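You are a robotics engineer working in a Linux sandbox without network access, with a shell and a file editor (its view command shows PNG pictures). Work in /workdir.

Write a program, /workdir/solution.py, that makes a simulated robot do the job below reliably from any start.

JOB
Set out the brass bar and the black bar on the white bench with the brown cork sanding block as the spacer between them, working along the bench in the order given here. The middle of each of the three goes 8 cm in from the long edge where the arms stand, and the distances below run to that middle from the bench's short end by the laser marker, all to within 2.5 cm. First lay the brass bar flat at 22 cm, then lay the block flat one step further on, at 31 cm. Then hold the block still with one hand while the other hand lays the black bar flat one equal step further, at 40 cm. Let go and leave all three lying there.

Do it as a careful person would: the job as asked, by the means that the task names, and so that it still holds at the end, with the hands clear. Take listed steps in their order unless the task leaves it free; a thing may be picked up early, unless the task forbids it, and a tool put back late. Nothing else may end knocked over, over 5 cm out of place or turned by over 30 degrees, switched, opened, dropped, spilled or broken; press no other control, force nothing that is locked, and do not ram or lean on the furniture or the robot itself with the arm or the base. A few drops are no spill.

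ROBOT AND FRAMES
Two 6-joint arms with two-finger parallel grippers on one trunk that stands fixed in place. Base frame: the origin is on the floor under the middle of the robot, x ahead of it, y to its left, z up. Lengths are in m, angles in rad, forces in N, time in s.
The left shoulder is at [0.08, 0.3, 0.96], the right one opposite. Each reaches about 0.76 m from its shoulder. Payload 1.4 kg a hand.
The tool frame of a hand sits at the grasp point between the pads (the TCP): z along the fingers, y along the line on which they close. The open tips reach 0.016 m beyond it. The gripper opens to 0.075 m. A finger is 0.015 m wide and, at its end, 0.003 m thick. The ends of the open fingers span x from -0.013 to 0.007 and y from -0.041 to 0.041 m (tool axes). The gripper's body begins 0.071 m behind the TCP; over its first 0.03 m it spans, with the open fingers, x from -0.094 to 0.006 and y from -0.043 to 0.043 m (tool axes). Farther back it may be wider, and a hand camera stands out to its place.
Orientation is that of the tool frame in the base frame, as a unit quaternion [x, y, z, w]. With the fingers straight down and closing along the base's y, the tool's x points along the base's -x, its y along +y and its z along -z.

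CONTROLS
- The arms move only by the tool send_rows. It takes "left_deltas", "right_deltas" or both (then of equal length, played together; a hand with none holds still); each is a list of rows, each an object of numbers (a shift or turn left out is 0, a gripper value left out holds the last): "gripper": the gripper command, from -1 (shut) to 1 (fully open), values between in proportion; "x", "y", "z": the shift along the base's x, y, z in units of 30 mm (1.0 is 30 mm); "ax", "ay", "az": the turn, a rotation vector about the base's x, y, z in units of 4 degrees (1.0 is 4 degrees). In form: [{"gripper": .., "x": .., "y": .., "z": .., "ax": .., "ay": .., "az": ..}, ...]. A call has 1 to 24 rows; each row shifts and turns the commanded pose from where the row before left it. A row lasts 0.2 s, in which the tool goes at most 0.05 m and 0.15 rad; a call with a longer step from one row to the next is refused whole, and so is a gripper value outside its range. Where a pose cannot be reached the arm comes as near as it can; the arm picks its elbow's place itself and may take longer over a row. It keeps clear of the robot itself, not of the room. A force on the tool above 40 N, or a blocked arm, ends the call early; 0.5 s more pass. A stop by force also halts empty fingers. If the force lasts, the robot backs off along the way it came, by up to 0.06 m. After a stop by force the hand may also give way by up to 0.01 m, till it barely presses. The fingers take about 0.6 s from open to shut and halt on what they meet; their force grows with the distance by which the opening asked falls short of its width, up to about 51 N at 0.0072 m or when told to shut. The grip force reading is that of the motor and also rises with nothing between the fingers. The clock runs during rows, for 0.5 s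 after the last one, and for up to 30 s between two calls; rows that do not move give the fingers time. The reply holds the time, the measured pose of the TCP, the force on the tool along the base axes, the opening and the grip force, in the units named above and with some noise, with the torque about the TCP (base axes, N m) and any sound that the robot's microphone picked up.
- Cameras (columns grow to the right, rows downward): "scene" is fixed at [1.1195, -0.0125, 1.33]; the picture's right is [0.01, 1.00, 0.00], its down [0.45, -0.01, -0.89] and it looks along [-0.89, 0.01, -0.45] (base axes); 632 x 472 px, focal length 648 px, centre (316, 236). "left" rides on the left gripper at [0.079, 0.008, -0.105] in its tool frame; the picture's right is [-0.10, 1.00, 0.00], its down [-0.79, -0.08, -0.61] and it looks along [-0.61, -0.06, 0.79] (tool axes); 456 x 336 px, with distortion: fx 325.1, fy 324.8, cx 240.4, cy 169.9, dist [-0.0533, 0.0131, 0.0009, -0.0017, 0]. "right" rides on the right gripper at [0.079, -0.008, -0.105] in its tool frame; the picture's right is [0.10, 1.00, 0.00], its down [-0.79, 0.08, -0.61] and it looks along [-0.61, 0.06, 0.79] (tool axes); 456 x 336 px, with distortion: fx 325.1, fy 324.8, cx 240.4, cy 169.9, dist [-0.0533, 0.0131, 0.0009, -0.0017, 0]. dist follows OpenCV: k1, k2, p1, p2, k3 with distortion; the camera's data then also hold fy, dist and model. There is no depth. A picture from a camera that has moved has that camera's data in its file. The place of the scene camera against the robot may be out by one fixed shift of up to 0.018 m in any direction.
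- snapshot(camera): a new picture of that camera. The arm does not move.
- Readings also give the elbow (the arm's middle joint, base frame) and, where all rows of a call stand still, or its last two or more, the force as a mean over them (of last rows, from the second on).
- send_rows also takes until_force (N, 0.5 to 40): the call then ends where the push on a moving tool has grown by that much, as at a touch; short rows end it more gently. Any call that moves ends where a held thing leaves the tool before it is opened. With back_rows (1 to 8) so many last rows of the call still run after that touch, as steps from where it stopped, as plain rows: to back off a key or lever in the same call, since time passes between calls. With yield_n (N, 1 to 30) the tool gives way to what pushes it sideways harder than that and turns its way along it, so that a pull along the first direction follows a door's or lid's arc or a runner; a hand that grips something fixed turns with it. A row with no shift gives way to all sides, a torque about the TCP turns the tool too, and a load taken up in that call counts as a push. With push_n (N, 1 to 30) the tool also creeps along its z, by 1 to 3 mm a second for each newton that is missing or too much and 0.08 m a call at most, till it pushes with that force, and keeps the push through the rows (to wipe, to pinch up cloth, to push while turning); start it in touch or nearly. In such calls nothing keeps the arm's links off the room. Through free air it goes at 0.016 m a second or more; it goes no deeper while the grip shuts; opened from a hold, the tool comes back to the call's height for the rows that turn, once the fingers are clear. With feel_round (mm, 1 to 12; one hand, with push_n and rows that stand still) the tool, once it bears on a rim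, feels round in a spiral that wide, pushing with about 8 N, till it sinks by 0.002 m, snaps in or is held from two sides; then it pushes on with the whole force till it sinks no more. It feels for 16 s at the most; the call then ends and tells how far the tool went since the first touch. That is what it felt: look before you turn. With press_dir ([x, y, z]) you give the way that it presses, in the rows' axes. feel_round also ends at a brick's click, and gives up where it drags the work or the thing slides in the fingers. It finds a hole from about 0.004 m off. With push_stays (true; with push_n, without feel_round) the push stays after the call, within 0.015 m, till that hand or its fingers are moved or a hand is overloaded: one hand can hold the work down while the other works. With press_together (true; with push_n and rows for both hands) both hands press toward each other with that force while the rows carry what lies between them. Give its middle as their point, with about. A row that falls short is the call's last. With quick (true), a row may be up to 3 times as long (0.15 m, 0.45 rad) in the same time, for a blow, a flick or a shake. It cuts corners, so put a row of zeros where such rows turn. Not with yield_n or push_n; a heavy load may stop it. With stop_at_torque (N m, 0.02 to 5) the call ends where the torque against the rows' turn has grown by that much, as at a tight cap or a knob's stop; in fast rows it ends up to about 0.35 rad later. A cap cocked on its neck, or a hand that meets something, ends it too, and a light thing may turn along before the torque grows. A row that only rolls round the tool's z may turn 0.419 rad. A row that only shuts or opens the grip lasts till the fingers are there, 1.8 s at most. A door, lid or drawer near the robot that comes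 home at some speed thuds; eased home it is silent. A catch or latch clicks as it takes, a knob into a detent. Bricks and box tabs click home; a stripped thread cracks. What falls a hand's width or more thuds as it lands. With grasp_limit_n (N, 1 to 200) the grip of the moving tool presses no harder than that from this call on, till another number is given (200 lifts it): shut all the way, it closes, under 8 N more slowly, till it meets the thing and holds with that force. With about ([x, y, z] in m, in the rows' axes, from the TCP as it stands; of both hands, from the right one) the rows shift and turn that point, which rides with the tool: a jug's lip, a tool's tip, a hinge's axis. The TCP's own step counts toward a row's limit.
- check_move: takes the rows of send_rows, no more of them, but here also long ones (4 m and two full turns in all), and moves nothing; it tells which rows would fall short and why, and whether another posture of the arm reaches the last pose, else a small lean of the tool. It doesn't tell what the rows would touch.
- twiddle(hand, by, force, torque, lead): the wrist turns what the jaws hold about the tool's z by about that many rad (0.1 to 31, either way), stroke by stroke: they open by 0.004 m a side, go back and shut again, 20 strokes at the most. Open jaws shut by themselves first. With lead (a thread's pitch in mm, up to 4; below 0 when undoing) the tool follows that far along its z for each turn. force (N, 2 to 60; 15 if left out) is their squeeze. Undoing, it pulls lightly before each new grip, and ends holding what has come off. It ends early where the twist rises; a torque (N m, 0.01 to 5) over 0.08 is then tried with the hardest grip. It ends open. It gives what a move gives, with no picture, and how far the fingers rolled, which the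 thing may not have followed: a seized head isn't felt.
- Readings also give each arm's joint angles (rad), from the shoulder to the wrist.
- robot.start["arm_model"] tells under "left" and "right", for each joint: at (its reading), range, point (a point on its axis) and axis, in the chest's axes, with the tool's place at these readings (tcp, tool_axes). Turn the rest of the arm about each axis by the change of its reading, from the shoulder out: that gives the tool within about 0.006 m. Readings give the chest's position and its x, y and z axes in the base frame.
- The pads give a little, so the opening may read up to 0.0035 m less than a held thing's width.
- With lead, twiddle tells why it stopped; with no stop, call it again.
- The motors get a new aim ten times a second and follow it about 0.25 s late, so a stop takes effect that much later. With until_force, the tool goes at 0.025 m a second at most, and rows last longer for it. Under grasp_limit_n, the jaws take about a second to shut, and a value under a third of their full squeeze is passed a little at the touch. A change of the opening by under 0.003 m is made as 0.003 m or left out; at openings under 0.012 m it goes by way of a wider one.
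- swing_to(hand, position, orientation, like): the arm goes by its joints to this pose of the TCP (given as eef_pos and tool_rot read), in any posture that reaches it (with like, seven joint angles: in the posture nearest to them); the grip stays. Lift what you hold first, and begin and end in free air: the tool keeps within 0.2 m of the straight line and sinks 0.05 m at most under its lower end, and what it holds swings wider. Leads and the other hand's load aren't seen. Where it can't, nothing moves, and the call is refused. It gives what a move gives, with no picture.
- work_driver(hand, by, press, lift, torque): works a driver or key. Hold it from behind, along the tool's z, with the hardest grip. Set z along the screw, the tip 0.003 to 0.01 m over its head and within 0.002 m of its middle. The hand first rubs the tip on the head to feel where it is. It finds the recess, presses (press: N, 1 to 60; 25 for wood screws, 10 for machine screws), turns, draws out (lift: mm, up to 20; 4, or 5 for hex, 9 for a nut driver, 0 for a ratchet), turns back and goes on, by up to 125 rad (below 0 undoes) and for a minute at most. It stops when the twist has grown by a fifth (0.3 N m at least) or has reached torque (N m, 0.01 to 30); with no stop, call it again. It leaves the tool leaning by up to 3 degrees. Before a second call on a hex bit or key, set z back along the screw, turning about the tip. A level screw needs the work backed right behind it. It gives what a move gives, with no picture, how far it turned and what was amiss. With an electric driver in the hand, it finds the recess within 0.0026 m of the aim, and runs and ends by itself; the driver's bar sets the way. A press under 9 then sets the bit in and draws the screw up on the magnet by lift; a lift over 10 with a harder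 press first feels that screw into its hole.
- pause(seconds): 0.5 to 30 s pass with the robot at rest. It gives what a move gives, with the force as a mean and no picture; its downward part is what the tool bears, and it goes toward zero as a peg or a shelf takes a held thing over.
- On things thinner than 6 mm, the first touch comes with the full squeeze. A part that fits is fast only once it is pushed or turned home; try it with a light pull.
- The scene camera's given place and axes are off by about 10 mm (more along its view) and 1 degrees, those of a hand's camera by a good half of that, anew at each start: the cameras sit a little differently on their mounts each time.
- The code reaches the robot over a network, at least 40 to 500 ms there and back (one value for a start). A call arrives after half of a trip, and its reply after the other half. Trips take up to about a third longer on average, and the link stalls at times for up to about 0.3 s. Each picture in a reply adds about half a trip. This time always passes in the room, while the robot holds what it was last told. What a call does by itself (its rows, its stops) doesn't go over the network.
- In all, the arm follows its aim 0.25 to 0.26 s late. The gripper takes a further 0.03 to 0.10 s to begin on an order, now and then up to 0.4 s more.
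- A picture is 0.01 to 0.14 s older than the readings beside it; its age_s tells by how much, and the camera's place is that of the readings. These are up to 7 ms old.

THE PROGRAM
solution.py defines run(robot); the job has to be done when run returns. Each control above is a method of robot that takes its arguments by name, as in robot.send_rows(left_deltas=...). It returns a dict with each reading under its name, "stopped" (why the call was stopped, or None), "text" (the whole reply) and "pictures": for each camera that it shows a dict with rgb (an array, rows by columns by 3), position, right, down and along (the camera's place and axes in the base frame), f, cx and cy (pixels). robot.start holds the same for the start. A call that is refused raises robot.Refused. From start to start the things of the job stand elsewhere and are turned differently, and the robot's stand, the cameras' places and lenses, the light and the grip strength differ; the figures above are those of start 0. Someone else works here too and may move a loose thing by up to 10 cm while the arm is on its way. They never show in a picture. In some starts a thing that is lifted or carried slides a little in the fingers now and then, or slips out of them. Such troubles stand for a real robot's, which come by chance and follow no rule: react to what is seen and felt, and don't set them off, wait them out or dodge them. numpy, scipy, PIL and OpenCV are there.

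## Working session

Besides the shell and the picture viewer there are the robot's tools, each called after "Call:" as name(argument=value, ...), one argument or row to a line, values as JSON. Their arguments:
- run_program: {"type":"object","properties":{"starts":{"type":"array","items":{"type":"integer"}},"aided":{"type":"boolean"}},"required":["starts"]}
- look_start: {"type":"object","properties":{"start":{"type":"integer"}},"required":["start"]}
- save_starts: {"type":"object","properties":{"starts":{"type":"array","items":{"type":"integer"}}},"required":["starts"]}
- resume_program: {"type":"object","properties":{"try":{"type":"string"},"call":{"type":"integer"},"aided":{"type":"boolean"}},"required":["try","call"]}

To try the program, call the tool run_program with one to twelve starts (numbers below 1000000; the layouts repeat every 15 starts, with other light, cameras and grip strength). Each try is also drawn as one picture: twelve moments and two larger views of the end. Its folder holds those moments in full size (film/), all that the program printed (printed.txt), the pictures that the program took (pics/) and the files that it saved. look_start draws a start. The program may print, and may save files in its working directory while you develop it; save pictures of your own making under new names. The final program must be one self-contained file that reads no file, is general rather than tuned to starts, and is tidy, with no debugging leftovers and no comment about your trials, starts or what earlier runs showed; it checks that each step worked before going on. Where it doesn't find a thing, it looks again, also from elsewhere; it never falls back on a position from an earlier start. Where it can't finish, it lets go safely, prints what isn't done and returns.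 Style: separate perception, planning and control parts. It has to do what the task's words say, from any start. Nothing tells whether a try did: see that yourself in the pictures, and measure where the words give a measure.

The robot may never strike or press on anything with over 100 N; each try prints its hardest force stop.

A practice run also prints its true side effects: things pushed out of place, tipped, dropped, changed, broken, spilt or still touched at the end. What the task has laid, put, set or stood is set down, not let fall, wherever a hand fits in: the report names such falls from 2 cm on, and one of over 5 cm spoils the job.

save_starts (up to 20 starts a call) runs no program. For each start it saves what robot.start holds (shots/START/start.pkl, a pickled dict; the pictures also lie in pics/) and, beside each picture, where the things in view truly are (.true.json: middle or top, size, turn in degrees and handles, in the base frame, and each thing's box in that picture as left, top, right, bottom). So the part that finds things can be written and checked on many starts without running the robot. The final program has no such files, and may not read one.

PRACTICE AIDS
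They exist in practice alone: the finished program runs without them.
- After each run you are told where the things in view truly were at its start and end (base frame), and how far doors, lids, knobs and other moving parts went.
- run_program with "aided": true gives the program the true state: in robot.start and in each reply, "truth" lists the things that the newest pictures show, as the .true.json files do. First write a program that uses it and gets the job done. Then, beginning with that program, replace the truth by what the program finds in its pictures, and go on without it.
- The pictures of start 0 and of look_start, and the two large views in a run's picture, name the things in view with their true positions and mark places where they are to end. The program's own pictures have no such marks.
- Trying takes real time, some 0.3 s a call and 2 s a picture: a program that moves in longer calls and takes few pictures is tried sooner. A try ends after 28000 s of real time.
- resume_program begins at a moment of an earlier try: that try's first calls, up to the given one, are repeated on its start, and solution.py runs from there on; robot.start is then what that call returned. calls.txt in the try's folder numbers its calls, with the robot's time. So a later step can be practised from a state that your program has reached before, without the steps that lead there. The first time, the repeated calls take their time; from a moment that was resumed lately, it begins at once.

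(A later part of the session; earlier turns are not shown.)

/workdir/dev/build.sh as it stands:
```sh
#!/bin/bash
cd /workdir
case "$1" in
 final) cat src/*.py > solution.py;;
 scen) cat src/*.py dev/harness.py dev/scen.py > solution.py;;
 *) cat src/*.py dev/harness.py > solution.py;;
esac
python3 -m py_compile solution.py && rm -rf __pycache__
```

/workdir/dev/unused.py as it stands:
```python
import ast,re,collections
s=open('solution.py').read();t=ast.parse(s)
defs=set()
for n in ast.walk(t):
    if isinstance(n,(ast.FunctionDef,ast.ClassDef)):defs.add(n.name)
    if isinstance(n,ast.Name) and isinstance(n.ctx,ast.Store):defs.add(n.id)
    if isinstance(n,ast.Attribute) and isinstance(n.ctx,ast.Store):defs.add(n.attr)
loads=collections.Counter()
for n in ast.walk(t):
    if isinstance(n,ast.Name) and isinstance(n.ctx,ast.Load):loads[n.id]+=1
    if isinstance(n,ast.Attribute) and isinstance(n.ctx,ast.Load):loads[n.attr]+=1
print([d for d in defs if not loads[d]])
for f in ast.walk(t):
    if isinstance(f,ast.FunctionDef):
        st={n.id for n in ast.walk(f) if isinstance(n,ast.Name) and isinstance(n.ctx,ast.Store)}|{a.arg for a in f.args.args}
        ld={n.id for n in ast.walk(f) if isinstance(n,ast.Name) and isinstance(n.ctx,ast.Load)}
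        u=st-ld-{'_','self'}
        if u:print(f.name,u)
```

Call:
run_program(
  starts=[330,331,332,333,334,335,336,337,338,339,341,344],
  aided=true,
)

```text
start 330: the program ran to its end; ended at 215 s after 176 calls; force stops 0; side effects: none; picture: runs/020_start330/film.png
truly, at the start (base frame, m): brass bar middle [0.509, 0.174, 0.878], turned -90.0 degrees; sanding block middle [0.577, 0.1, 0.89], turned 0.0 degrees; black aluminium bar middle [0.542, -0.143, 0.878], turned -90.0 degrees; bench brush middle [0.642, -0.32, 0.914], turned -87.0 degrees
truly, at the end (base frame, m): brass bar middle [0.432, 0.068, 0.878], turned -90.0 degrees; white bench top top [0.7, -0.34, 0.875], turned -90.0 degrees; sanding block middle [0.431, -0.021, 0.89], turned 2.0 degrees; black aluminium bar middle [0.434, -0.112, 0.878], turned -90.0 degrees; bench brush middle [0.642, -0.32, 0.914], turned -87.0 degrees; sponge middle [0.73, -0.22, 0.891]
SCEN brass_by_block
SCEN gap 2 ang 9 along -34 side -1
[ 56.5 s] the cork block has been moved from under the hand
SCEN gap 4 ang 16 along 23 side -1
[ 91.9 s] SCEN set
[124.9 s] the brass bar lies 22.0 cm from the end and 8.4 cm from the edge
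[155.8 s] the cork block lies 31.1 cm from the end and 8.2 cm from the edge
[191.8 s] holding the block
[212.5 s] the black bar lies 40.0 cm from the end and 8.4 cm from the edge
[215.2 s] done: the brass bar lies 21.9 cm from the end and 8.2 cm from the edge
[215.2 s] done: the cork block lies 31.0 cm from the end and 8.2 cm from the edge
[215.2 s] done: the black bar lies 40.0 cm from the end and 8.4 cm from the edge

start 331: the program ran to its end; ended at 310 s after 186 calls; force stops 0; side effects: none; picture: runs/020_start331/film.png
truly, at the start (base frame, m): brass bar middle [0.562, 0.239, 0.878], turned -90.0 degrees; sanding block middle [0.578, 0.126, 0.89], turned 0.0 degrees; black aluminium bar middle [0.531, -0.077, 0.878], turned -90.0 degrees; bench brush middle [0.642, -0.27, 0.914], turned -87.0 degrees
truly, at the end (base frame, m): brass bar middle [0.428, 0.118, 0.878], turned -91.0 degrees; white bench top top [0.7, -0.29, 0.875], turned -90.0 degrees; sanding block middle [0.432, 0.03, 0.89], turned 1.0 degrees; black aluminium bar middle [0.433, -0.06, 0.878], turned -90.0 degrees; bench brush middle [0.642, -0.27, 0.914], turned -87.0 degrees
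SCEN block_on_goal
[ 67.5 s] SCEN set
[ 97.7 s] something lies where the brass bar was to go
[123.0 s] moving the cork block aside
[192.1 s] the brass bar lies 22.0 cm from the end and 8.0 cm from the edge
[230.6 s] the cork block lies 30.9 cm from the end and 8.1 cm from the edge
[277.7 s] holding the block
[305.3 s] the black bar lies 39.8 cm from the end and 8.3 cm from the edge
[309.3 s] done: the brass bar lies 22.1 cm from the end and 7.8 cm from the edge
[309.3 s] done: the cork block lies 30.9 cm from the end and 8.1 cm from the edge
[309.3 s] done: the black bar lies 39.8 cm from the end and 8.3 cm from the edge

start 332: the program ran to its end; ended at 206 s after 166 calls; force stops 0; side effects: none; picture: runs/020_start332/film.png
truly, at the start (base frame, m): brass bar middle [0.525, 0.226, 0.878], turned -90.0 degrees; sanding block middle [0.573, 0.122, 0.89], turned 0.0 degrees; black aluminium bar middle [0.504, -0.105, 0.878], turned -90.0 degrees; bench brush middle [0.642, -0.27, 0.914], turned -87.0 degrees
truly, at the end (base frame, m): brass bar middle [0.429, 0.119, 0.878], turned -91.0 degrees; white bench top top [0.7, -0.29, 0.875], turned -90.0 degrees; sanding block middle [0.431, 0.029, 0.89], turned 0.0 degrees; black aluminium bar middle [0.432, -0.06, 0.878], turned -90.0 degrees; bench brush middle [0.642, -0.27, 0.914], turned -87.0 degrees
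SCEN block_by_brass
[ 53.0 s] the brass bar lies 22.0 cm from the end and 8.1 cm from the edge
[ 85.7 s] the cork block lies 31.0 cm from the end and 8.0 cm from the edge
SCEN gap 2 ang -16 along -1 side -1
[117.3 s] SCEN set
[120.4 s] the cork block has been moved to 26.6 cm from the end and 6.4 cm from the edge
[148.1 s] the cork block lies 31.0 cm from the end and 8.1 cm from the edge
[180.9 s] holding the block
[202.3 s] the black bar lies 39.8 cm from the end and 8.3 cm from the edge
[205.7 s] done: the brass bar lies 21.9 cm from the end and 8.1 cm from the edge
[205.7 s] done: the cork block lies 31.0 cm from the end and 8.2 cm from the edge
[205.7 s] done: the black bar lies 39.9 cm from the end and 8.3 cm from the edge

start 333: the program ran to its end; ended at 235 s after 187 calls; force stops 0; side effects: none; picture: runs/020_start333/film.png
truly, at the start (base frame, m): brass bar middle [0.541, 0.266, 0.878], turned -90.0 degrees; sanding block middle [0.6, 0.189, 0.89], turned 0.0 degrees; black aluminium bar middle [0.561, -0.189, 0.878], turned -90.0 degrees; bench brush middle [0.642, -0.22, 0.914], turned -87.0 degrees
truly, at the end (base frame, m): brass bar middle [0.428, 0.17, 0.878], turned -91.0 degrees; white bench top top [0.7, -0.24, 0.875], turned -90.0 degrees; sanding block middle [0.425, 0.082, 0.89], turned -1.0 degrees; black aluminium bar middle [0.433, -0.01, 0.878], turned -90.0 degrees; bench brush middle [0.642, -0.22, 0.914], turned -87.0 degrees; index card middle [0.68, -0.46, 0.876], turned -88.0 degrees
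SCEN block_on_goal
[ 52.3 s] SCEN set
[ 74.8 s] something lies where the brass bar was to go
[ 94.1 s] moving the cork block aside
[147.3 s] the brass bar lies 21.9 cm from the end and 7.9 cm from the edge
[176.7 s] the cork block lies 30.8 cm from the end and 7.5 cm from the edge
[210.2 s] holding the block
[231.0 s] the black bar lies 39.9 cm from the end and 8.4 cm from the edge
[234.6 s] done: the brass bar lies 22.0 cm from the end and 7.8 cm from the edge
[234.6 s] done: the cork block lies 30.9 cm from the end and 7.5 cm from the edge
[234.6 s] done: the black bar lies 40.0 cm from the end and 8.3 cm from the edge

start 334: the program ran to its end; ended at 324 s after 259 calls; force stops 0; side effects: none; picture: runs/020_start334/film.png
truly, at the start (base frame, m): brass bar middle [0.536, 0.267, 0.878], turned -90.0 degrees; sanding block middle [0.573, 0.167, 0.89], turned 0.0 degrees; black aluminium bar middle [0.523, -0.063, 0.878], turned -90.0 degrees; bench brush middle [0.642, -0.22, 0.914], turned -87.0 degrees
truly, at the end (base frame, m): brass bar middle [0.435, 0.168, 0.878], turned -90.0 degrees; sanding block middle [0.431, 0.078, 0.89], turned 0.0 degrees; black aluminium bar middle [0.434, -0.008, 0.878], turned -90.0 degrees; bench brush middle [0.642, -0.22, 0.914], turned -87.0 degrees; index card middle [0.68, -0.46, 0.876], turned -88.0 degrees
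SCEN block_on_goal
[ 51.1 s] SCEN set
[ 73.2 s] something lies where the brass bar was to go
[ 92.8 s] moving the cork block aside
[131.3 s] the left hand was stopped (stopped in row 1 (left hand): the held thing left the tool; the commanded pose is now the measured one)
[169.0 s] the brass bar lies 21.9 cm from the end and 8.6 cm from the edge
[198.9 s] the cork block lies 31.0 cm from the end and 8.0 cm from the edge
[224.2 s] the cork block doesn't show under the hand
[243.3 s] the cork block has been moved to 37.8 cm from the end and 8.3 cm from the edge
[266.4 s] the cork block lies 31.0 cm from the end and 8.0 cm from the edge
[297.8 s] holding the block
[320.0 s] the black bar lies 39.6 cm from the end and 8.3 cm from the edge
[323.4 s] done: the brass bar lies 22.0 cm from the end and 8.5 cm from the edge
[323.4 s] done: the cork block lies 31.0 cm from the end and 8.1 cm from the edge
[323.4 s] done: the black bar lies 39.6 cm from the end and 8.3 cm from the edge

start 335: the program ran to its end; ended at 350 s after 238 calls; force stops 0; side effects: none; picture: runs/020_start335/film.png
truly, at the start (base frame, m): brass bar middle [0.557, 0.241, 0.878], turned -90.0 degrees; sanding block middle [0.631, 0.126, 0.89], turned 0.0 degrees; black aluminium bar middle [0.557, -0.145, 0.878], turned -90.0 degrees; bench brush middle [0.692, -0.27, 0.914], turned -87.0 degrees
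truly, at the end (base frame, m): brass bar middle [0.478, 0.119, 0.878], turned -90.0 degrees; white bench top top [0.75, -0.29, 0.875], turned -90.0 degrees; sanding block middle [0.476, 0.031, 0.89], turned 0.0 degrees; black aluminium bar middle [0.483, -0.061, 0.878], turned -90.0 degrees; bench brush middle [0.692, -0.27, 0.914], turned -87.0 degrees
SCEN black_by_block
[ 58.9 s] the brass bar lies 22.1 cm from the end and 8.0 cm from the edge
SCEN gap 3 ang 5 along -13 side -1
[103.9 s] the cork block doesn't show under the hand
[146.4 s] SCEN set
[149.9 s] looking for the black bar
[158.8 s] no clear way to take the black bar where it goes
[167.5 s] moving the cork block aside
[202.7 s] the black bar had to be freed first
[211.2 s] the cork block has been moved to 31.1 cm from the end and 24.0 cm from the edge
[211.2 s] moving the black bar aside
[283.1 s] the cork block lies 30.9 cm from the end and 7.8 cm from the edge
[321.9 s] holding the block
[345.8 s] the black bar lies 40.1 cm from the end and 8.5 cm from the edge
[349.4 s] done: the brass bar lies 22.0 cm from the end and 7.9 cm from the edge
[349.4 s] done: the cork block lies 30.9 cm from the end and 7.7 cm from the edge
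[349.4 s] done: the black bar lies 40.1 cm from the end and 8.4 cm from the edge

start 336: the program ran to its end; ended at 285 s after 222 calls; force stops 0; side effects: none; picture: runs/020_start336/film.png
truly, at the start (base frame, m): brass bar middle [0.532, 0.225, 0.878], turned -90.0 degrees; sanding block middle [0.557, 0.117, 0.89], turned 0.0 degrees; black aluminium bar middle [0.514, -0.213, 0.878], turned -90.0 degrees; bench brush middle [0.592, -0.27, 0.914], turned -87.0 degrees; index card middle [0.63, -0.51, 0.876], turned -88.0 degrees
truly, at the end (base frame, m): brass bar middle [0.382, 0.117, 0.878], turned -90.0 degrees; white bench top top [0.65, -0.29, 0.875], turned -90.0 degrees; sanding block middle [0.378, 0.033, 0.89], turned 1.0 degrees; black aluminium bar middle [0.385, -0.058, 0.878], turned -90.0 degrees; bench brush middle [0.592, -0.27, 0.914], turned -87.0 degrees; sponge middle [0.68, -0.17, 0.891]
SCEN black_by_block
[ 50.7 s] the brass bar lies 22.2 cm from the end and 8.2 cm from the edge
SCEN gap 1 ang -15 along -11 side -1
[115.5 s] SCEN set
[124.0 s] moving the cork block aside
[154.4 s] the black bar had to be freed first
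[162.3 s] the cork block has been moved to 31.3 cm from the end and 23.4 cm from the edge
[162.3 s] moving the black bar aside
[220.3 s] the cork block lies 30.7 cm from the end and 7.9 cm from the edge
[255.9 s] holding the block
[277.0 s] the black bar lies 39.7 cm from the end and 8.5 cm from the edge
[285.3 s] done: the brass bar lies 22.2 cm from the end and 8.2 cm from the edge
[285.3 s] done: the cork block lies 30.7 cm from the end and 7.9 cm from the edge
[285.3 s] done: the black bar lies 39.7 cm from the end and 8.5 cm from the edge

start 337: the program ran to its end; ended at 251 s after 162 calls; force stops 0; side effects: none; picture: runs/020_start337/film.png
truly, at the start (base frame, m): brass bar middle [0.553, 0.237, 0.878], turned -90.0 degrees; sanding block middle [0.576, 0.14, 0.89], turned 0.0 degrees; black aluminium bar middle [0.531, -0.288, 0.878], turned -90.0 degrees; bench brush middle [0.642, -0.27, 0.914], turned -87.0 degrees; sponge middle [0.73, -0.17, 0.891]
truly, at the end (base frame, m): brass bar middle [0.433, 0.115, 0.878], turned -90.0 degrees; white bench top top [0.7, -0.29, 0.875], turned -90.0 degrees; sanding block middle [0.43, 0.027, 0.89], turned 0.0 degrees; black aluminium bar middle [0.442, -0.058, 0.878], turned -91.0 degrees; bench brush middle [0.642, -0.27, 0.914], turned -87.0 degrees
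truly, parts that move: parts scale tare button slides from 0 (shut) to 2 (open) mm: -0 at the start, -0 to -0 on the way, -0 at the end
SCEN brass_at_end
[103.0 s] SCEN set
[139.0 s] the brass bar lies 22.2 cm from the end and 8.5 cm from the edge
[176.1 s] the cork block lies 31.2 cm from the end and 8.2 cm from the edge
[220.1 s] holding the block
[246.0 s] the black bar lies 39.5 cm from the end and 9.1 cm from the edge
[249.8 s] done: the brass bar lies 22.3 cm from the end and 8.4 cm from the edge
[249.8 s] done: the cork block lies 31.2 cm from the end and 8.1 cm from the edge
[249.8 s] done: the black bar lies 39.6 cm from the end and 9.2 cm from the edge

start 338: the program ran to its end; ended at 281 s after 187 calls; force stops 0; side effects: none; picture: runs/020_start338/film.png
truly, at the start (base frame, m): brass bar middle [0.506, 0.217, 0.878], turned -90.0 degrees; sanding block middle [0.555, 0.144, 0.89], turned 0.0 degrees; black aluminium bar middle [0.522, -0.274, 0.878], turned -90.0 degrees; bench brush middle [0.642, -0.27, 0.914], turned -87.0 degrees; sponge middle [0.73, -0.17, 0.891]
truly, at the end (base frame, m): brass bar middle [0.43, 0.118, 0.878], turned -90.0 degrees; white bench top top [0.7, -0.29, 0.875], turned -90.0 degrees; sanding block middle [0.429, 0.031, 0.89], turned 1.0 degrees; black aluminium bar middle [0.433, -0.058, 0.878], turned -90.0 degrees; bench brush middle [0.642, -0.27, 0.914], turned -87.0 degrees
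SCEN block_on_goal
[ 58.8 s] SCEN set
[ 86.3 s] something lies where the brass bar was to go
[109.3 s] moving the cork block aside
[174.0 s] the brass bar lies 22.1 cm from the end and 8.1 cm from the edge
[210.1 s] the cork block lies 30.9 cm from the end and 7.9 cm from the edge
[250.7 s] holding the block
[276.6 s] the black bar lies 39.8 cm from the end and 8.3 cm from the edge
[280.4 s] done: the brass bar lies 22.1 cm from the end and 8.0 cm from the edge
[280.4 s] done: the cork block lies 30.9 cm from the end and 7.9 cm from the edge
[280.4 s] done: the black bar lies 39.8 cm from the end and 8.3 cm from the edge

start 339: the program ran to its end; ended at 399 s after 232 calls; force stops 0; side effects: none; picture: runs/020_start339/film.png
truly, at the start (base frame, m): brass bar middle [0.524, 0.22, 0.878], turned -90.0 degrees; sanding block middle [0.552, 0.137, 0.89], turned 0.0 degrees; black aluminium bar middle [0.508, -0.111, 0.878], turned -90.0 degrees; bench brush middle [0.592, -0.27, 0.914], turned -87.0 degrees; index card middle [0.63, -0.51, 0.876], turned -88.0 degrees
truly, at the end (base frame, m): brass bar middle [0.375, 0.115, 0.878], turned -91.0 degrees; white bench top top [0.65, -0.29, 0.875], turned -90.0 degrees; sanding block middle [0.381, 0.029, 0.89], turned 0.0 degrees; black aluminium bar middle [0.385, -0.059, 0.878], turned -91.0 degrees; bench brush middle [0.592, -0.27, 0.914], turned -87.0 degrees; sponge middle [0.68, -0.17, 0.891]
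truly, parts that move: parts scale tare button slides from 0 (shut) to 2 (open) mm: -0 at the start, -0 to -0 on the way, -0 at the end
SCEN black_by_block
[ 34.5 s] the brass bar has been moved from under the hand
[ 78.6 s] the brass bar lies 22.3 cm from the end and 7.7 cm from the edge
SCEN gap 4 ang 1 along -3 side -1
[167.2 s] SCEN set
[171.4 s] looking for the black bar
[182.9 s] no clear way to take the black bar where it goes
[193.2 s] moving the cork block aside
[231.8 s] the black bar had to be freed first
[239.8 s] the cork block has been moved to 31.0 cm from the end and 23.3 cm from the edge
[239.8 s] moving the black bar aside
[323.9 s] the cork block lies 31.0 cm from the end and 8.1 cm from the edge
[367.6 s] holding the block
[394.4 s] the black bar lies 39.8 cm from the end and 8.6 cm from the edge
[398.3 s] done: the brass bar lies 22.3 cm from the end and 7.5 cm from the edge
[398.3 s] done: the cork block lies 31.0 cm from the end and 8.1 cm from the edge
[398.3 s] done: the black bar lies 39.8 cm from the end and 8.5 cm from the edge

start 341: the program ran to its end; ended at 278 s after 191 calls; force stops 0; side effects: none; picture: runs/020_start341/film.png
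truly, at the start (base frame, m): brass bar middle [0.531, 0.296, 0.878], turned -90.0 degrees; sanding block middle [0.589, 0.186, 0.89], turned 0.0 degrees; black aluminium bar middle [0.533, -0.214, 0.878], turned -90.0 degrees; bench brush middle [0.692, -0.22, 0.914], turned -87.0 degrees
truly, at the end (base frame, m): brass bar middle [0.477, 0.167, 0.878], turned -90.0 degrees; white bench top top [0.75, -0.24, 0.875], turned -90.0 degrees; sanding block middle [0.478, 0.079, 0.89], turned 0.0 degrees; black aluminium bar middle [0.483, -0.005, 0.878], turned -91.0 degrees; bench brush middle [0.692, -0.22, 0.914], turned -87.0 degrees
SCEN block_on_goal
[ 60.0 s] SCEN set
[ 85.3 s] something lies where the brass bar was to go
[107.9 s] moving the cork block aside
[169.1 s] the brass bar lies 22.1 cm from the end and 7.8 cm from the edge
[207.4 s] the cork block lies 30.9 cm from the end and 7.8 cm from the edge
[251.4 s] holding the block
[273.5 s] the black bar lies 39.4 cm from the end and 8.4 cm from the edge
[277.6 s] done: the brass bar lies 22.1 cm from the end and 7.7 cm from the edge
[277.6 s] done: the cork block lies 31.0 cm from the end and 7.8 cm from the edge
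[277.6 s] done: the black bar lies 39.4 cm from the end and 8.3 cm from the edge

start 344: the program ran to its end; ended at 237 s after 167 calls; force stops 0; side effects: none; picture: runs/020_start344/film.png
truly, at the start (base frame, m): brass bar middle [0.573, 0.214, 0.878], turned -90.0 degrees; white bench top top [0.7, -0.29, 0.875], turned -90.0 degrees; sanding block middle [0.625, 0.114, 0.89], turned 0.0 degrees; black aluminium bar middle [0.591, -0.102, 0.878], turned -90.0 degrees; bench brush middle [0.642, -0.27, 0.914], turned -87.0 degrees; sponge middle [0.73, -0.17, 0.891]
truly, at the end (base frame, m): brass bar middle [0.428, 0.113, 0.878], turned -90.0 degrees; white bench top top [0.7, -0.29, 0.875], turned -90.0 degrees; sanding block middle [0.427, 0.03, 0.89], turned 1.0 degrees; black aluminium bar middle [0.433, -0.061, 0.878], turned -91.0 degrees; bench brush middle [0.642, -0.27, 0.914], turned -87.0 degrees
SCEN block_by_brass
[ 60.1 s] the brass bar lies 22.4 cm from the end and 8.0 cm from the edge
[ 97.7 s] the cork block lies 31.3 cm from the end and 8.3 cm from the edge
SCEN gap 4 ang -3 along 18 side -1
[135.5 s] SCEN set
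[139.4 s] the cork block has been moved to 26.8 cm from the end and 9.4 cm from the edge
[168.0 s] the cork block lies 30.9 cm from the end and 7.7 cm from the edge
[209.0 s] holding the block
[233.5 s] the black bar lies 40.0 cm from the end and 8.4 cm from the edge
[236.9 s] done: the brass bar lies 22.6 cm from the end and 7.9 cm from the edge
[236.9 s] done: the cork block lies 30.9 cm from the end and 7.8 cm from the edge
[236.9 s] done: the black bar lies 40.0 cm from the end and 8.4 cm from the edge
```

```bash
cd /workdir; dev/build.sh final; awk 'length>120' solution.py; python3 dev/unused.py; grep -nE "truth|open\(|pickle|SCEN|start [0-9]|trial|debug" solution.py; wc -l solution.py; md5sum solution.py
```

```text
['__init__', '__doc__', 'run', '_']
1133:    def open(self, hand, opening):
1323:            hands.open(hand, grasp.opening)
1366:        self.hands.open(hand, max(RELEASE_OPENING[name], self.hands.opening(hand) + 0.012))
1520 solution.py
97f9e6d7e4aa14f26e4fbf80507be132  solution.py
```

Call:
run_program(
  starts=[405,406,407,408,409,410,411,412,413,414,415,416],
)

```text
start 405: the program ran to its end; ended at 150 s after 120 calls; force stops 0; side effects: none; picture: runs/021_start405/film.png
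truly, at the start (base frame, m): brass bar middle [0.509, 0.174, 0.878], turned -90.0 degrees; sanding block middle [0.577, 0.1, 0.89], turned 0.0 degrees; black aluminium bar middle [0.542, -0.143, 0.878], turned -90.0 degrees; bench brush middle [0.642, -0.32, 0.914], turned -87.0 degrees
truly, at the end (base frame, m): brass bar middle [0.428, 0.067, 0.878], turned -90.0 degrees; white bench top top [0.7, -0.34, 0.875], turned -90.0 degrees; sanding block middle [0.429, -0.016, 0.89], turned 1.0 degrees; black aluminium bar middle [0.437, -0.107, 0.878], turned -90.0 degrees; bench brush middle [0.642, -0.32, 0.914], turned -87.0 degrees; sponge middle [0.73, -0.22, 0.891]
[ 54.3 s] the brass bar lies 22.1 cm from the end and 7.9 cm from the edge
[ 87.2 s] the cork block lies 30.9 cm from the end and 8.0 cm from the edge
[123.4 s] holding the block
[146.6 s] the black bar lies 39.8 cm from the end and 8.8 cm from the edge
[149.5 s] done: the brass bar lies 22.2 cm from the end and 7.9 cm from the edge
[149.5 s] done: the cork block lies 30.8 cm from the end and 8.1 cm from the edge
[149.5 s] done: the black bar lies 39.7 cm from the end and 8.8 cm from the edge

start 406: the program ran to its end; ended at 201 s after 115 calls; force stops 0; side effects: none; picture: runs/021_start406/film.png
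truly, at the start (base frame, m): brass bar middle [0.562, 0.239, 0.878], turned -90.0 degrees; sanding block middle [0.578, 0.126, 0.89], turned 0.0 degrees; black aluminium bar middle [0.531, -0.077, 0.878], turned -90.0 degrees; bench brush middle [0.642, -0.27, 0.914], turned -87.0 degrees; sponge middle [0.73, -0.17, 0.891]
truly, at the end (base frame, m): brass bar middle [0.428, 0.12, 0.878], turned -90.0 degrees; white bench top top [0.7, -0.29, 0.875], turned -90.0 degrees; sanding block middle [0.428, 0.032, 0.89], turned 0.0 degrees; black aluminium bar middle [0.434, -0.058, 0.878], turned -90.0 degrees; bench brush middle [0.642, -0.27, 0.914], turned -87.0 degrees
[ 74.7 s] the brass bar lies 22.0 cm from the end and 8.0 cm from the edge
[117.9 s] the cork block lies 30.9 cm from the end and 8.0 cm from the edge
[165.6 s] holding the block
[195.3 s] the black bar lies 39.7 cm from the end and 8.5 cm from the edge
[199.5 s] done: the brass bar lies 21.9 cm from the end and 7.9 cm from the edge
[199.5 s] done: the cork block lies 30.8 cm from the end and 7.9 cm from the edge
[199.5 s] done: the black bar lies 39.7 cm from the end and 8.5 cm from the edge

start 407: the program ran to its end; ended at 186 s after 144 calls; force stops 0; side effects: none; picture: runs/021_start407/film.png
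truly, at the start (base frame, m): brass bar middle [0.525, 0.226, 0.878], turned -90.0 degrees; white bench top top [0.7, -0.29, 0.875], turned -90.0 degrees; sanding block middle [0.573, 0.122, 0.89], turned 0.0 degrees; black aluminium bar middle [0.504, -0.105, 0.878], turned -90.0 degrees; bench brush middle [0.642, -0.27, 0.914], turned -87.0 degrees; index card middle [0.68, -0.51, 0.876], turned -88.0 degrees; sponge middle [0.73, -0.17, 0.891]
truly, at the end (base frame, m): brass bar middle [0.427, 0.12, 0.878], turned 90.0 degrees; white bench top top [0.7, -0.29, 0.875], turned -90.0 degrees; sanding block middle [0.428, 0.035, 0.89], turned 0.0 degrees; black aluminium bar middle [0.434, -0.06, 0.878], turned -89.0 degrees; bench brush middle [0.642, -0.27, 0.914], turned -87.0 degrees
[ 41.6 s] the left hand was stopped (stopped in row 9 (left hand): the held thing left the tool; the commanded pose is now the measured one)
[ 78.2 s] the brass bar lies 21.9 cm from the end and 7.8 cm from the edge
[112.8 s] the cork block lies 30.5 cm from the end and 7.8 cm from the edge
[153.2 s] holding the block
[176.8 s] the black bar lies 40.0 cm from the end and 8.5 cm from the edge
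[186.4 s] done: the brass bar lies 21.9 cm from the end and 7.7 cm from the edge
[186.4 s] done: the cork block lies 30.5 cm from the end and 7.8 cm from the edge
[186.4 s] done: the black bar lies 40.0 cm from the end and 8.4 cm from the edge

start 408: the program ran to its end; ended at 145 s after 116 calls; force stops 0; side effects: none; picture: runs/021_start408/film.png
truly, at the start (base frame, m): brass bar middle [0.541, 0.266, 0.878], turned -90.0 degrees; sanding block middle [0.6, 0.189, 0.89], turned 0.0 degrees; black aluminium bar middle [0.561, -0.189, 0.878], turned -90.0 degrees; bench brush middle [0.642, -0.22, 0.914], turned -87.0 degrees; index card middle [0.68, -0.46, 0.876], turned -88.0 degrees
truly, at the end (base frame, m): brass bar middle [0.43, 0.171, 0.878], turned -90.0 degrees; white bench top top [0.7, -0.24, 0.875], turned -90.0 degrees; sanding block middle [0.429, 0.084, 0.89], turned -1.0 degrees; black aluminium bar middle [0.433, -0.007, 0.878], turned -89.0 degrees; bench brush middle [0.642, -0.22, 0.914], turned -87.0 degrees; index card middle [0.68, -0.46, 0.876], turned -88.0 degrees
truly, parts that move: parts scale tare button slides from 0 (shut) to 2 (open) mm: -0 at the start, -0 to -0 on the way, -0 at the end
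[ 54.6 s] the brass bar lies 22.0 cm from the end and 8.2 cm from the edge
[ 85.2 s] the cork block lies 30.8 cm from the end and 8.1 cm from the edge
[118.8 s] holding the block
[141.3 s] the black bar lies 39.7 cm from the end and 8.4 cm from the edge
[144.8 s] done: the brass bar lies 21.8 cm from the end and 8.1 cm from the edge
[144.8 s] done: the cork block lies 30.7 cm from the end and 8.0 cm from the edge
[144.8 s] done: the black bar lies 39.8 cm from the end and 8.4 cm from the edge

start 409: the program ran to its end; ended at 152 s after 126 calls; force stops 0; side effects: none; picture: runs/021_start409/film.png
truly, at the start (base frame, m): brass bar middle [0.536, 0.267, 0.878], turned -90.0 degrees; sanding block middle [0.573, 0.167, 0.89], turned 0.0 degrees; black aluminium bar middle [0.523, -0.063, 0.878], turned -90.0 degrees; bench brush middle [0.642, -0.22, 0.914], turned -87.0 degrees
truly, at the end (base frame, m): brass bar middle [0.428, 0.168, 0.878], turned -90.0 degrees; sanding block middle [0.426, 0.079, 0.89], turned 0.0 degrees; black aluminium bar middle [0.435, -0.009, 0.878], turned -89.0 degrees; bench brush middle [0.642, -0.22, 0.914], turned -87.0 degrees; index card middle [0.68, -0.46, 0.876], turned -88.0 degrees
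[ 28.8 s] the brass bar doesn't show under the hand
[ 61.3 s] the brass bar lies 22.1 cm from the end and 8.0 cm from the edge
[ 94.2 s] the cork block lies 30.9 cm from the end and 7.6 cm from the edge
[127.7 s] holding the block
[148.3 s] the black bar lies 39.7 cm from the end and 8.4 cm from the edge
[151.8 s] done: the brass bar lies 22.0 cm from the end and 7.8 cm from the edge
[151.8 s] done: the cork block lies 31.0 cm from the end and 7.6 cm from the edge
[151.8 s] done: the black bar lies 39.7 cm from the end and 8.5 cm from the edge

start 410: the program ran to its end; ended at 159 s after 121 calls; force stops 0; side effects: none; picture: runs/021_start410/film.png
truly, at the start (base frame, m): brass bar middle [0.557, 0.241, 0.878], turned -90.0 degrees; sanding block middle [0.631, 0.126, 0.89], turned 0.0 degrees; black aluminium bar middle [0.557, -0.145, 0.878], turned -90.0 degrees; bench brush middle [0.692, -0.27, 0.914], turned -87.0 degrees
truly, at the end (base frame, m): brass bar middle [0.479, 0.12, 0.878], turned -90.0 degrees; white bench top top [0.75, -0.29, 0.875], turned -90.0 degrees; sanding block middle [0.479, 0.031, 0.89], turned -1.0 degrees; black aluminium bar middle [0.485, -0.053, 0.878], turned -90.0 degrees; bench brush middle [0.692, -0.27, 0.914], turned -87.0 degrees
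[ 30.6 s] the brass bar has been moved from under the hand
[ 65.6 s] the brass bar lies 22.0 cm from the end and 8.0 cm from the edge
[ 98.8 s] the cork block lies 31.0 cm from the end and 7.9 cm from the edge
[132.6 s] holding the block
[155.6 s] the black bar lies 39.4 cm from the end and 8.6 cm from the edge
[159.0 s] done: the brass bar lies 22.1 cm from the end and 7.8 cm from the edge
[159.0 s] done: the cork block lies 31.0 cm from the end and 7.9 cm from the edge
[159.0 s] done: the black bar lies 39.4 cm from the end and 8.5 cm from the edge

start 411: the program ran to its end; ended at 162 s after 112 calls; force stops 0; side effects: none; picture: runs/021_start411/film.png
truly, at the start (base frame, m): brass bar middle [0.532, 0.225, 0.878], turned -90.0 degrees; sanding block middle [0.557, 0.117, 0.89], turned 0.0 degrees; black aluminium bar middle [0.514, -0.213, 0.878], turned -90.0 degrees; bench brush middle [0.592, -0.27, 0.914], turned -87.0 degrees; index card middle [0.63, -0.51, 0.876], turned -88.0 degrees
truly, at the end (base frame, m): brass bar middle [0.38, 0.118, 0.878], turned -91.0 degrees; sanding block middle [0.379, 0.031, 0.89], turned 0.0 degrees; black aluminium bar middle [0.384, -0.058, 0.878], turned -89.0 degrees; bench brush middle [0.592, -0.27, 0.914], turned -87.0 degrees; index card middle [0.63, -0.51, 0.876], turned -88.0 degrees; sponge middle [0.68, -0.17, 0.891]
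truly, parts that move: parts scale tare button slides from 0 (shut) to 2 (open) mm: -0 at the start, -0 to -0 on the way, -0 at the end
[ 59.2 s] the brass bar lies 22.2 cm from the end and 8.2 cm from the edge
[ 94.3 s] the cork block lies 30.9 cm from the end and 7.8 cm from the edge
[132.6 s] holding the block
[157.6 s] the black bar lies 39.8 cm from the end and 8.4 cm from the edge
[161.2 s] done: the brass bar lies 22.2 cm from the end and 8.1 cm from the edge
[161.2 s] done: the cork block lies 30.9 cm from the end and 7.9 cm from the edge
[161.2 s] done: the black bar lies 39.8 cm from the end and 8.4 cm from the edge

start 412: the program ran to its end; ended at 150 s after 122 calls; force stops 0; side effects: none; picture: runs/021_start412/film.png
truly, at the start (base frame, m): brass bar middle [0.553, 0.237, 0.878], turned -90.0 degrees; sanding block middle [0.576, 0.14, 0.89], turned 0.0 degrees; black aluminium bar middle [0.531, -0.288, 0.878], turned -90.0 degrees; bench brush middle [0.642, -0.27, 0.914], turned -87.0 degrees; sponge middle [0.73, -0.17, 0.891]
truly, at the end (base frame, m): brass bar middle [0.431, 0.114, 0.878], turned -90.0 degrees; white bench top top [0.7, -0.29, 0.875], turned -90.0 degrees; sanding block middle [0.429, 0.03, 0.89], turned 1.0 degrees; black aluminium bar middle [0.435, -0.054, 0.878], turned -90.0 degrees; bench brush middle [0.642, -0.27, 0.914], turned -87.0 degrees
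truly, parts that move: parts scale tare button slides from 0 (shut) to 2 (open) mm: -0 at the start, -0 to -0 on the way, -0 at the end
[ 51.9 s] the brass bar lies 22.4 cm from the end and 8.3 cm from the edge
[ 82.5 s] the cork block lies 30.9 cm from the end and 8.0 cm from the edge
[ 90.4 s] the black bar has been moved from under the hand
[125.6 s] holding the block
[146.4 s] the black bar lies 39.4 cm from the end and 8.4 cm from the edge
[149.4 s] done: the brass bar lies 22.4 cm from the end and 8.2 cm from the edge
[149.4 s] done: the cork block lies 31.0 cm from the end and 8.0 cm from the edge
[149.4 s] done: the black bar lies 39.4 cm from the end and 8.5 cm from the edge

start 413: the program ran to its end; ended at 162 s after 117 calls; force stops 0; side effects: none; picture: runs/021_start413/film.png
truly, at the start (base frame, m): brass bar middle [0.506, 0.217, 0.878], turned -90.0 degrees; white bench top top [0.7, -0.29, 0.875], turned -90.0 degrees; sanding block middle [0.555, 0.144, 0.89], turned 0.0 degrees; black aluminium bar middle [0.522, -0.274, 0.878], turned -90.0 degrees; bench brush middle [0.642, -0.27, 0.914], turned -87.0 degrees; index card middle [0.68, -0.51, 0.876], turned -88.0 degrees; sponge middle [0.73, -0.17, 0.891]
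truly, at the end (base frame, m): brass bar middle [0.434, 0.122, 0.878], turned -90.0 degrees; white bench top top [0.7, -0.29, 0.875], turned -90.0 degrees; sanding block middle [0.438, 0.036, 0.89], turned -6.0 degrees; black aluminium bar middle [0.434, -0.055, 0.878], turned -89.0 degrees; bench brush middle [0.642, -0.27, 0.914], turned -87.0 degrees; index card middle [0.68, -0.51, 0.876], turned -88.0 degrees; sponge middle [0.73, -0.17, 0.891]
truly, parts that move: parts scale tare button slides from 0 (shut) to 2 (open) mm: -0 at the start, -0 to -0 on the way, -0 at the end
[ 58.9 s] the brass bar lies 21.8 cm from the end and 8.6 cm from the edge
[ 96.2 s] the cork block lies 30.5 cm from the end and 8.9 cm from the edge
[133.9 s] holding the block
[157.9 s] the black bar lies 39.4 cm from the end and 8.5 cm from the edge
[161.4 s] done: the brass bar lies 21.7 cm from the end and 8.5 cm from the edge
[161.4 s] done: the cork block lies 30.4 cm from the end and 8.8 cm from the edge
[161.4 s] done: the black bar lies 39.5 cm from the end and 8.5 cm from the edge

start 414: the program ran to its end; ended at 150 s after 118 calls; force stops 0; side effects: none; picture: runs/021_start414/film.png
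truly, at the start (base frame, m): brass bar middle [0.524, 0.22, 0.878], turned -90.0 degrees; white bench top top [0.65, -0.29, 0.875], turned -90.0 degrees; sanding block middle [0.552, 0.137, 0.89], turned 0.0 degrees; black aluminium bar middle [0.508, -0.111, 0.878], turned -90.0 degrees; bench brush middle [0.592, -0.27, 0.914], turned -87.0 degrees; index card middle [0.63, -0.51, 0.876], turned -88.0 degrees
truly, at the end (base frame, m): brass bar middle [0.378, 0.113, 0.878], turned -90.0 degrees; white bench top top [0.65, -0.29, 0.875], turned -90.0 degrees; sanding block middle [0.382, 0.032, 0.89], turned 2.0 degrees; black aluminium bar middle [0.384, -0.06, 0.878], turned -90.0 degrees; bench brush middle [0.592, -0.27, 0.914], turned -87.0 degrees; sponge middle [0.68, -0.17, 0.891]
truly, parts that move: parts scale tare button slides from 0 (shut) to 2 (open) mm: -0 at the start, -0 to -0 on the way, -0 at the end
[ 55.0 s] the brass bar lies 22.4 cm from the end and 7.9 cm from the edge
[ 89.3 s] the cork block lies 31.1 cm from the end and 8.0 cm from the edge
[124.0 s] holding the block
[146.7 s] the black bar lies 40.2 cm from the end and 8.3 cm from the edge
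[149.8 s] done: the brass bar lies 22.5 cm from the end and 7.9 cm from the edge
[149.8 s] done: the cork block lies 30.6 cm from the end and 8.2 cm from the edge
[149.8 s] done: the black bar lies 40.1 cm from the end and 8.3 cm from the edge

start 415: the program ran to its end; ended at 146 s after 117 calls; force stops 0; side effects: none; picture: runs/021_start415/film.png
truly, at the start (base frame, m): brass bar middle [0.516, 0.292, 0.878], turned -90.0 degrees; sanding block middle [0.594, 0.184, 0.89], turned 0.0 degrees; black aluminium bar middle [0.541, -0.186, 0.878], turned -90.0 degrees; bench brush middle [0.642, -0.22, 0.914], turned -87.0 degrees
truly, at the end (base frame, m): brass bar middle [0.43, 0.168, 0.878], turned -90.0 degrees; sanding block middle [0.431, 0.079, 0.89], turned 0.0 degrees; black aluminium bar middle [0.436, -0.006, 0.878], turned -91.0 degrees; bench brush middle [0.642, -0.22, 0.914], turned -87.0 degrees; index card middle [0.68, -0.46, 0.876], turned -88.0 degrees
[ 53.4 s] the brass bar lies 22.1 cm from the end and 8.1 cm from the edge
[ 87.3 s] the cork block lies 31.1 cm from the end and 8.1 cm from the edge
[120.3 s] holding the block
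[141.9 s] the black bar lies 39.5 cm from the end and 8.6 cm from the edge
[145.6 s] done: the brass bar lies 22.2 cm from the end and 8.0 cm from the edge
[145.6 s] done: the cork block lies 31.1 cm from the end and 8.1 cm from the edge
[145.6 s] done: the black bar lies 39.5 cm from the end and 8.6 cm from the edge

start 416: the program ran to its end; ended at 154 s after 116 calls; force stops 0; side effects: none; picture: runs/021_start416/film.png
truly, at the start (base frame, m): brass bar middle [0.531, 0.296, 0.878], turned -90.0 degrees; sanding block middle [0.589, 0.186, 0.89], turned 0.0 degrees; black aluminium bar middle [0.533, -0.214, 0.878], turned -90.0 degrees; bench brush middle [0.692, -0.22, 0.914], turned -87.0 degrees
truly, at the end (base frame, m): brass bar middle [0.482, 0.172, 0.878], turned -90.0 degrees; white bench top top [0.75, -0.24, 0.875], turned -90.0 degrees; sanding block middle [0.483, 0.081, 0.89], turned -1.0 degrees; black aluminium bar middle [0.484, -0.002, 0.878], turned -90.0 degrees; bench brush middle [0.692, -0.22, 0.914], turned -87.0 degrees
truly, parts that move: parts scale tare button slides from 0 (shut) to 2 (open) mm: -0 at the start, -0 to -0 on the way, -0 at the end
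[ 59.2 s] the brass bar lies 21.8 cm from the end and 8.4 cm from the edge
[ 91.8 s] the cork block lies 30.7 cm from the end and 8.3 cm from the edge
[127.3 s] holding the block
[150.1 s] the black bar lies 39.1 cm from the end and 8.4 cm from the edge
[153.8 s] done: the brass bar lies 21.7 cm from the end and 8.3 cm from the edge
[153.8 s] done: the cork block lies 30.8 cm from the end and 8.3 cm from the edge
[153.8 s] done: the black bar lies 39.1 cm from the end and 8.4 cm from the edge
```

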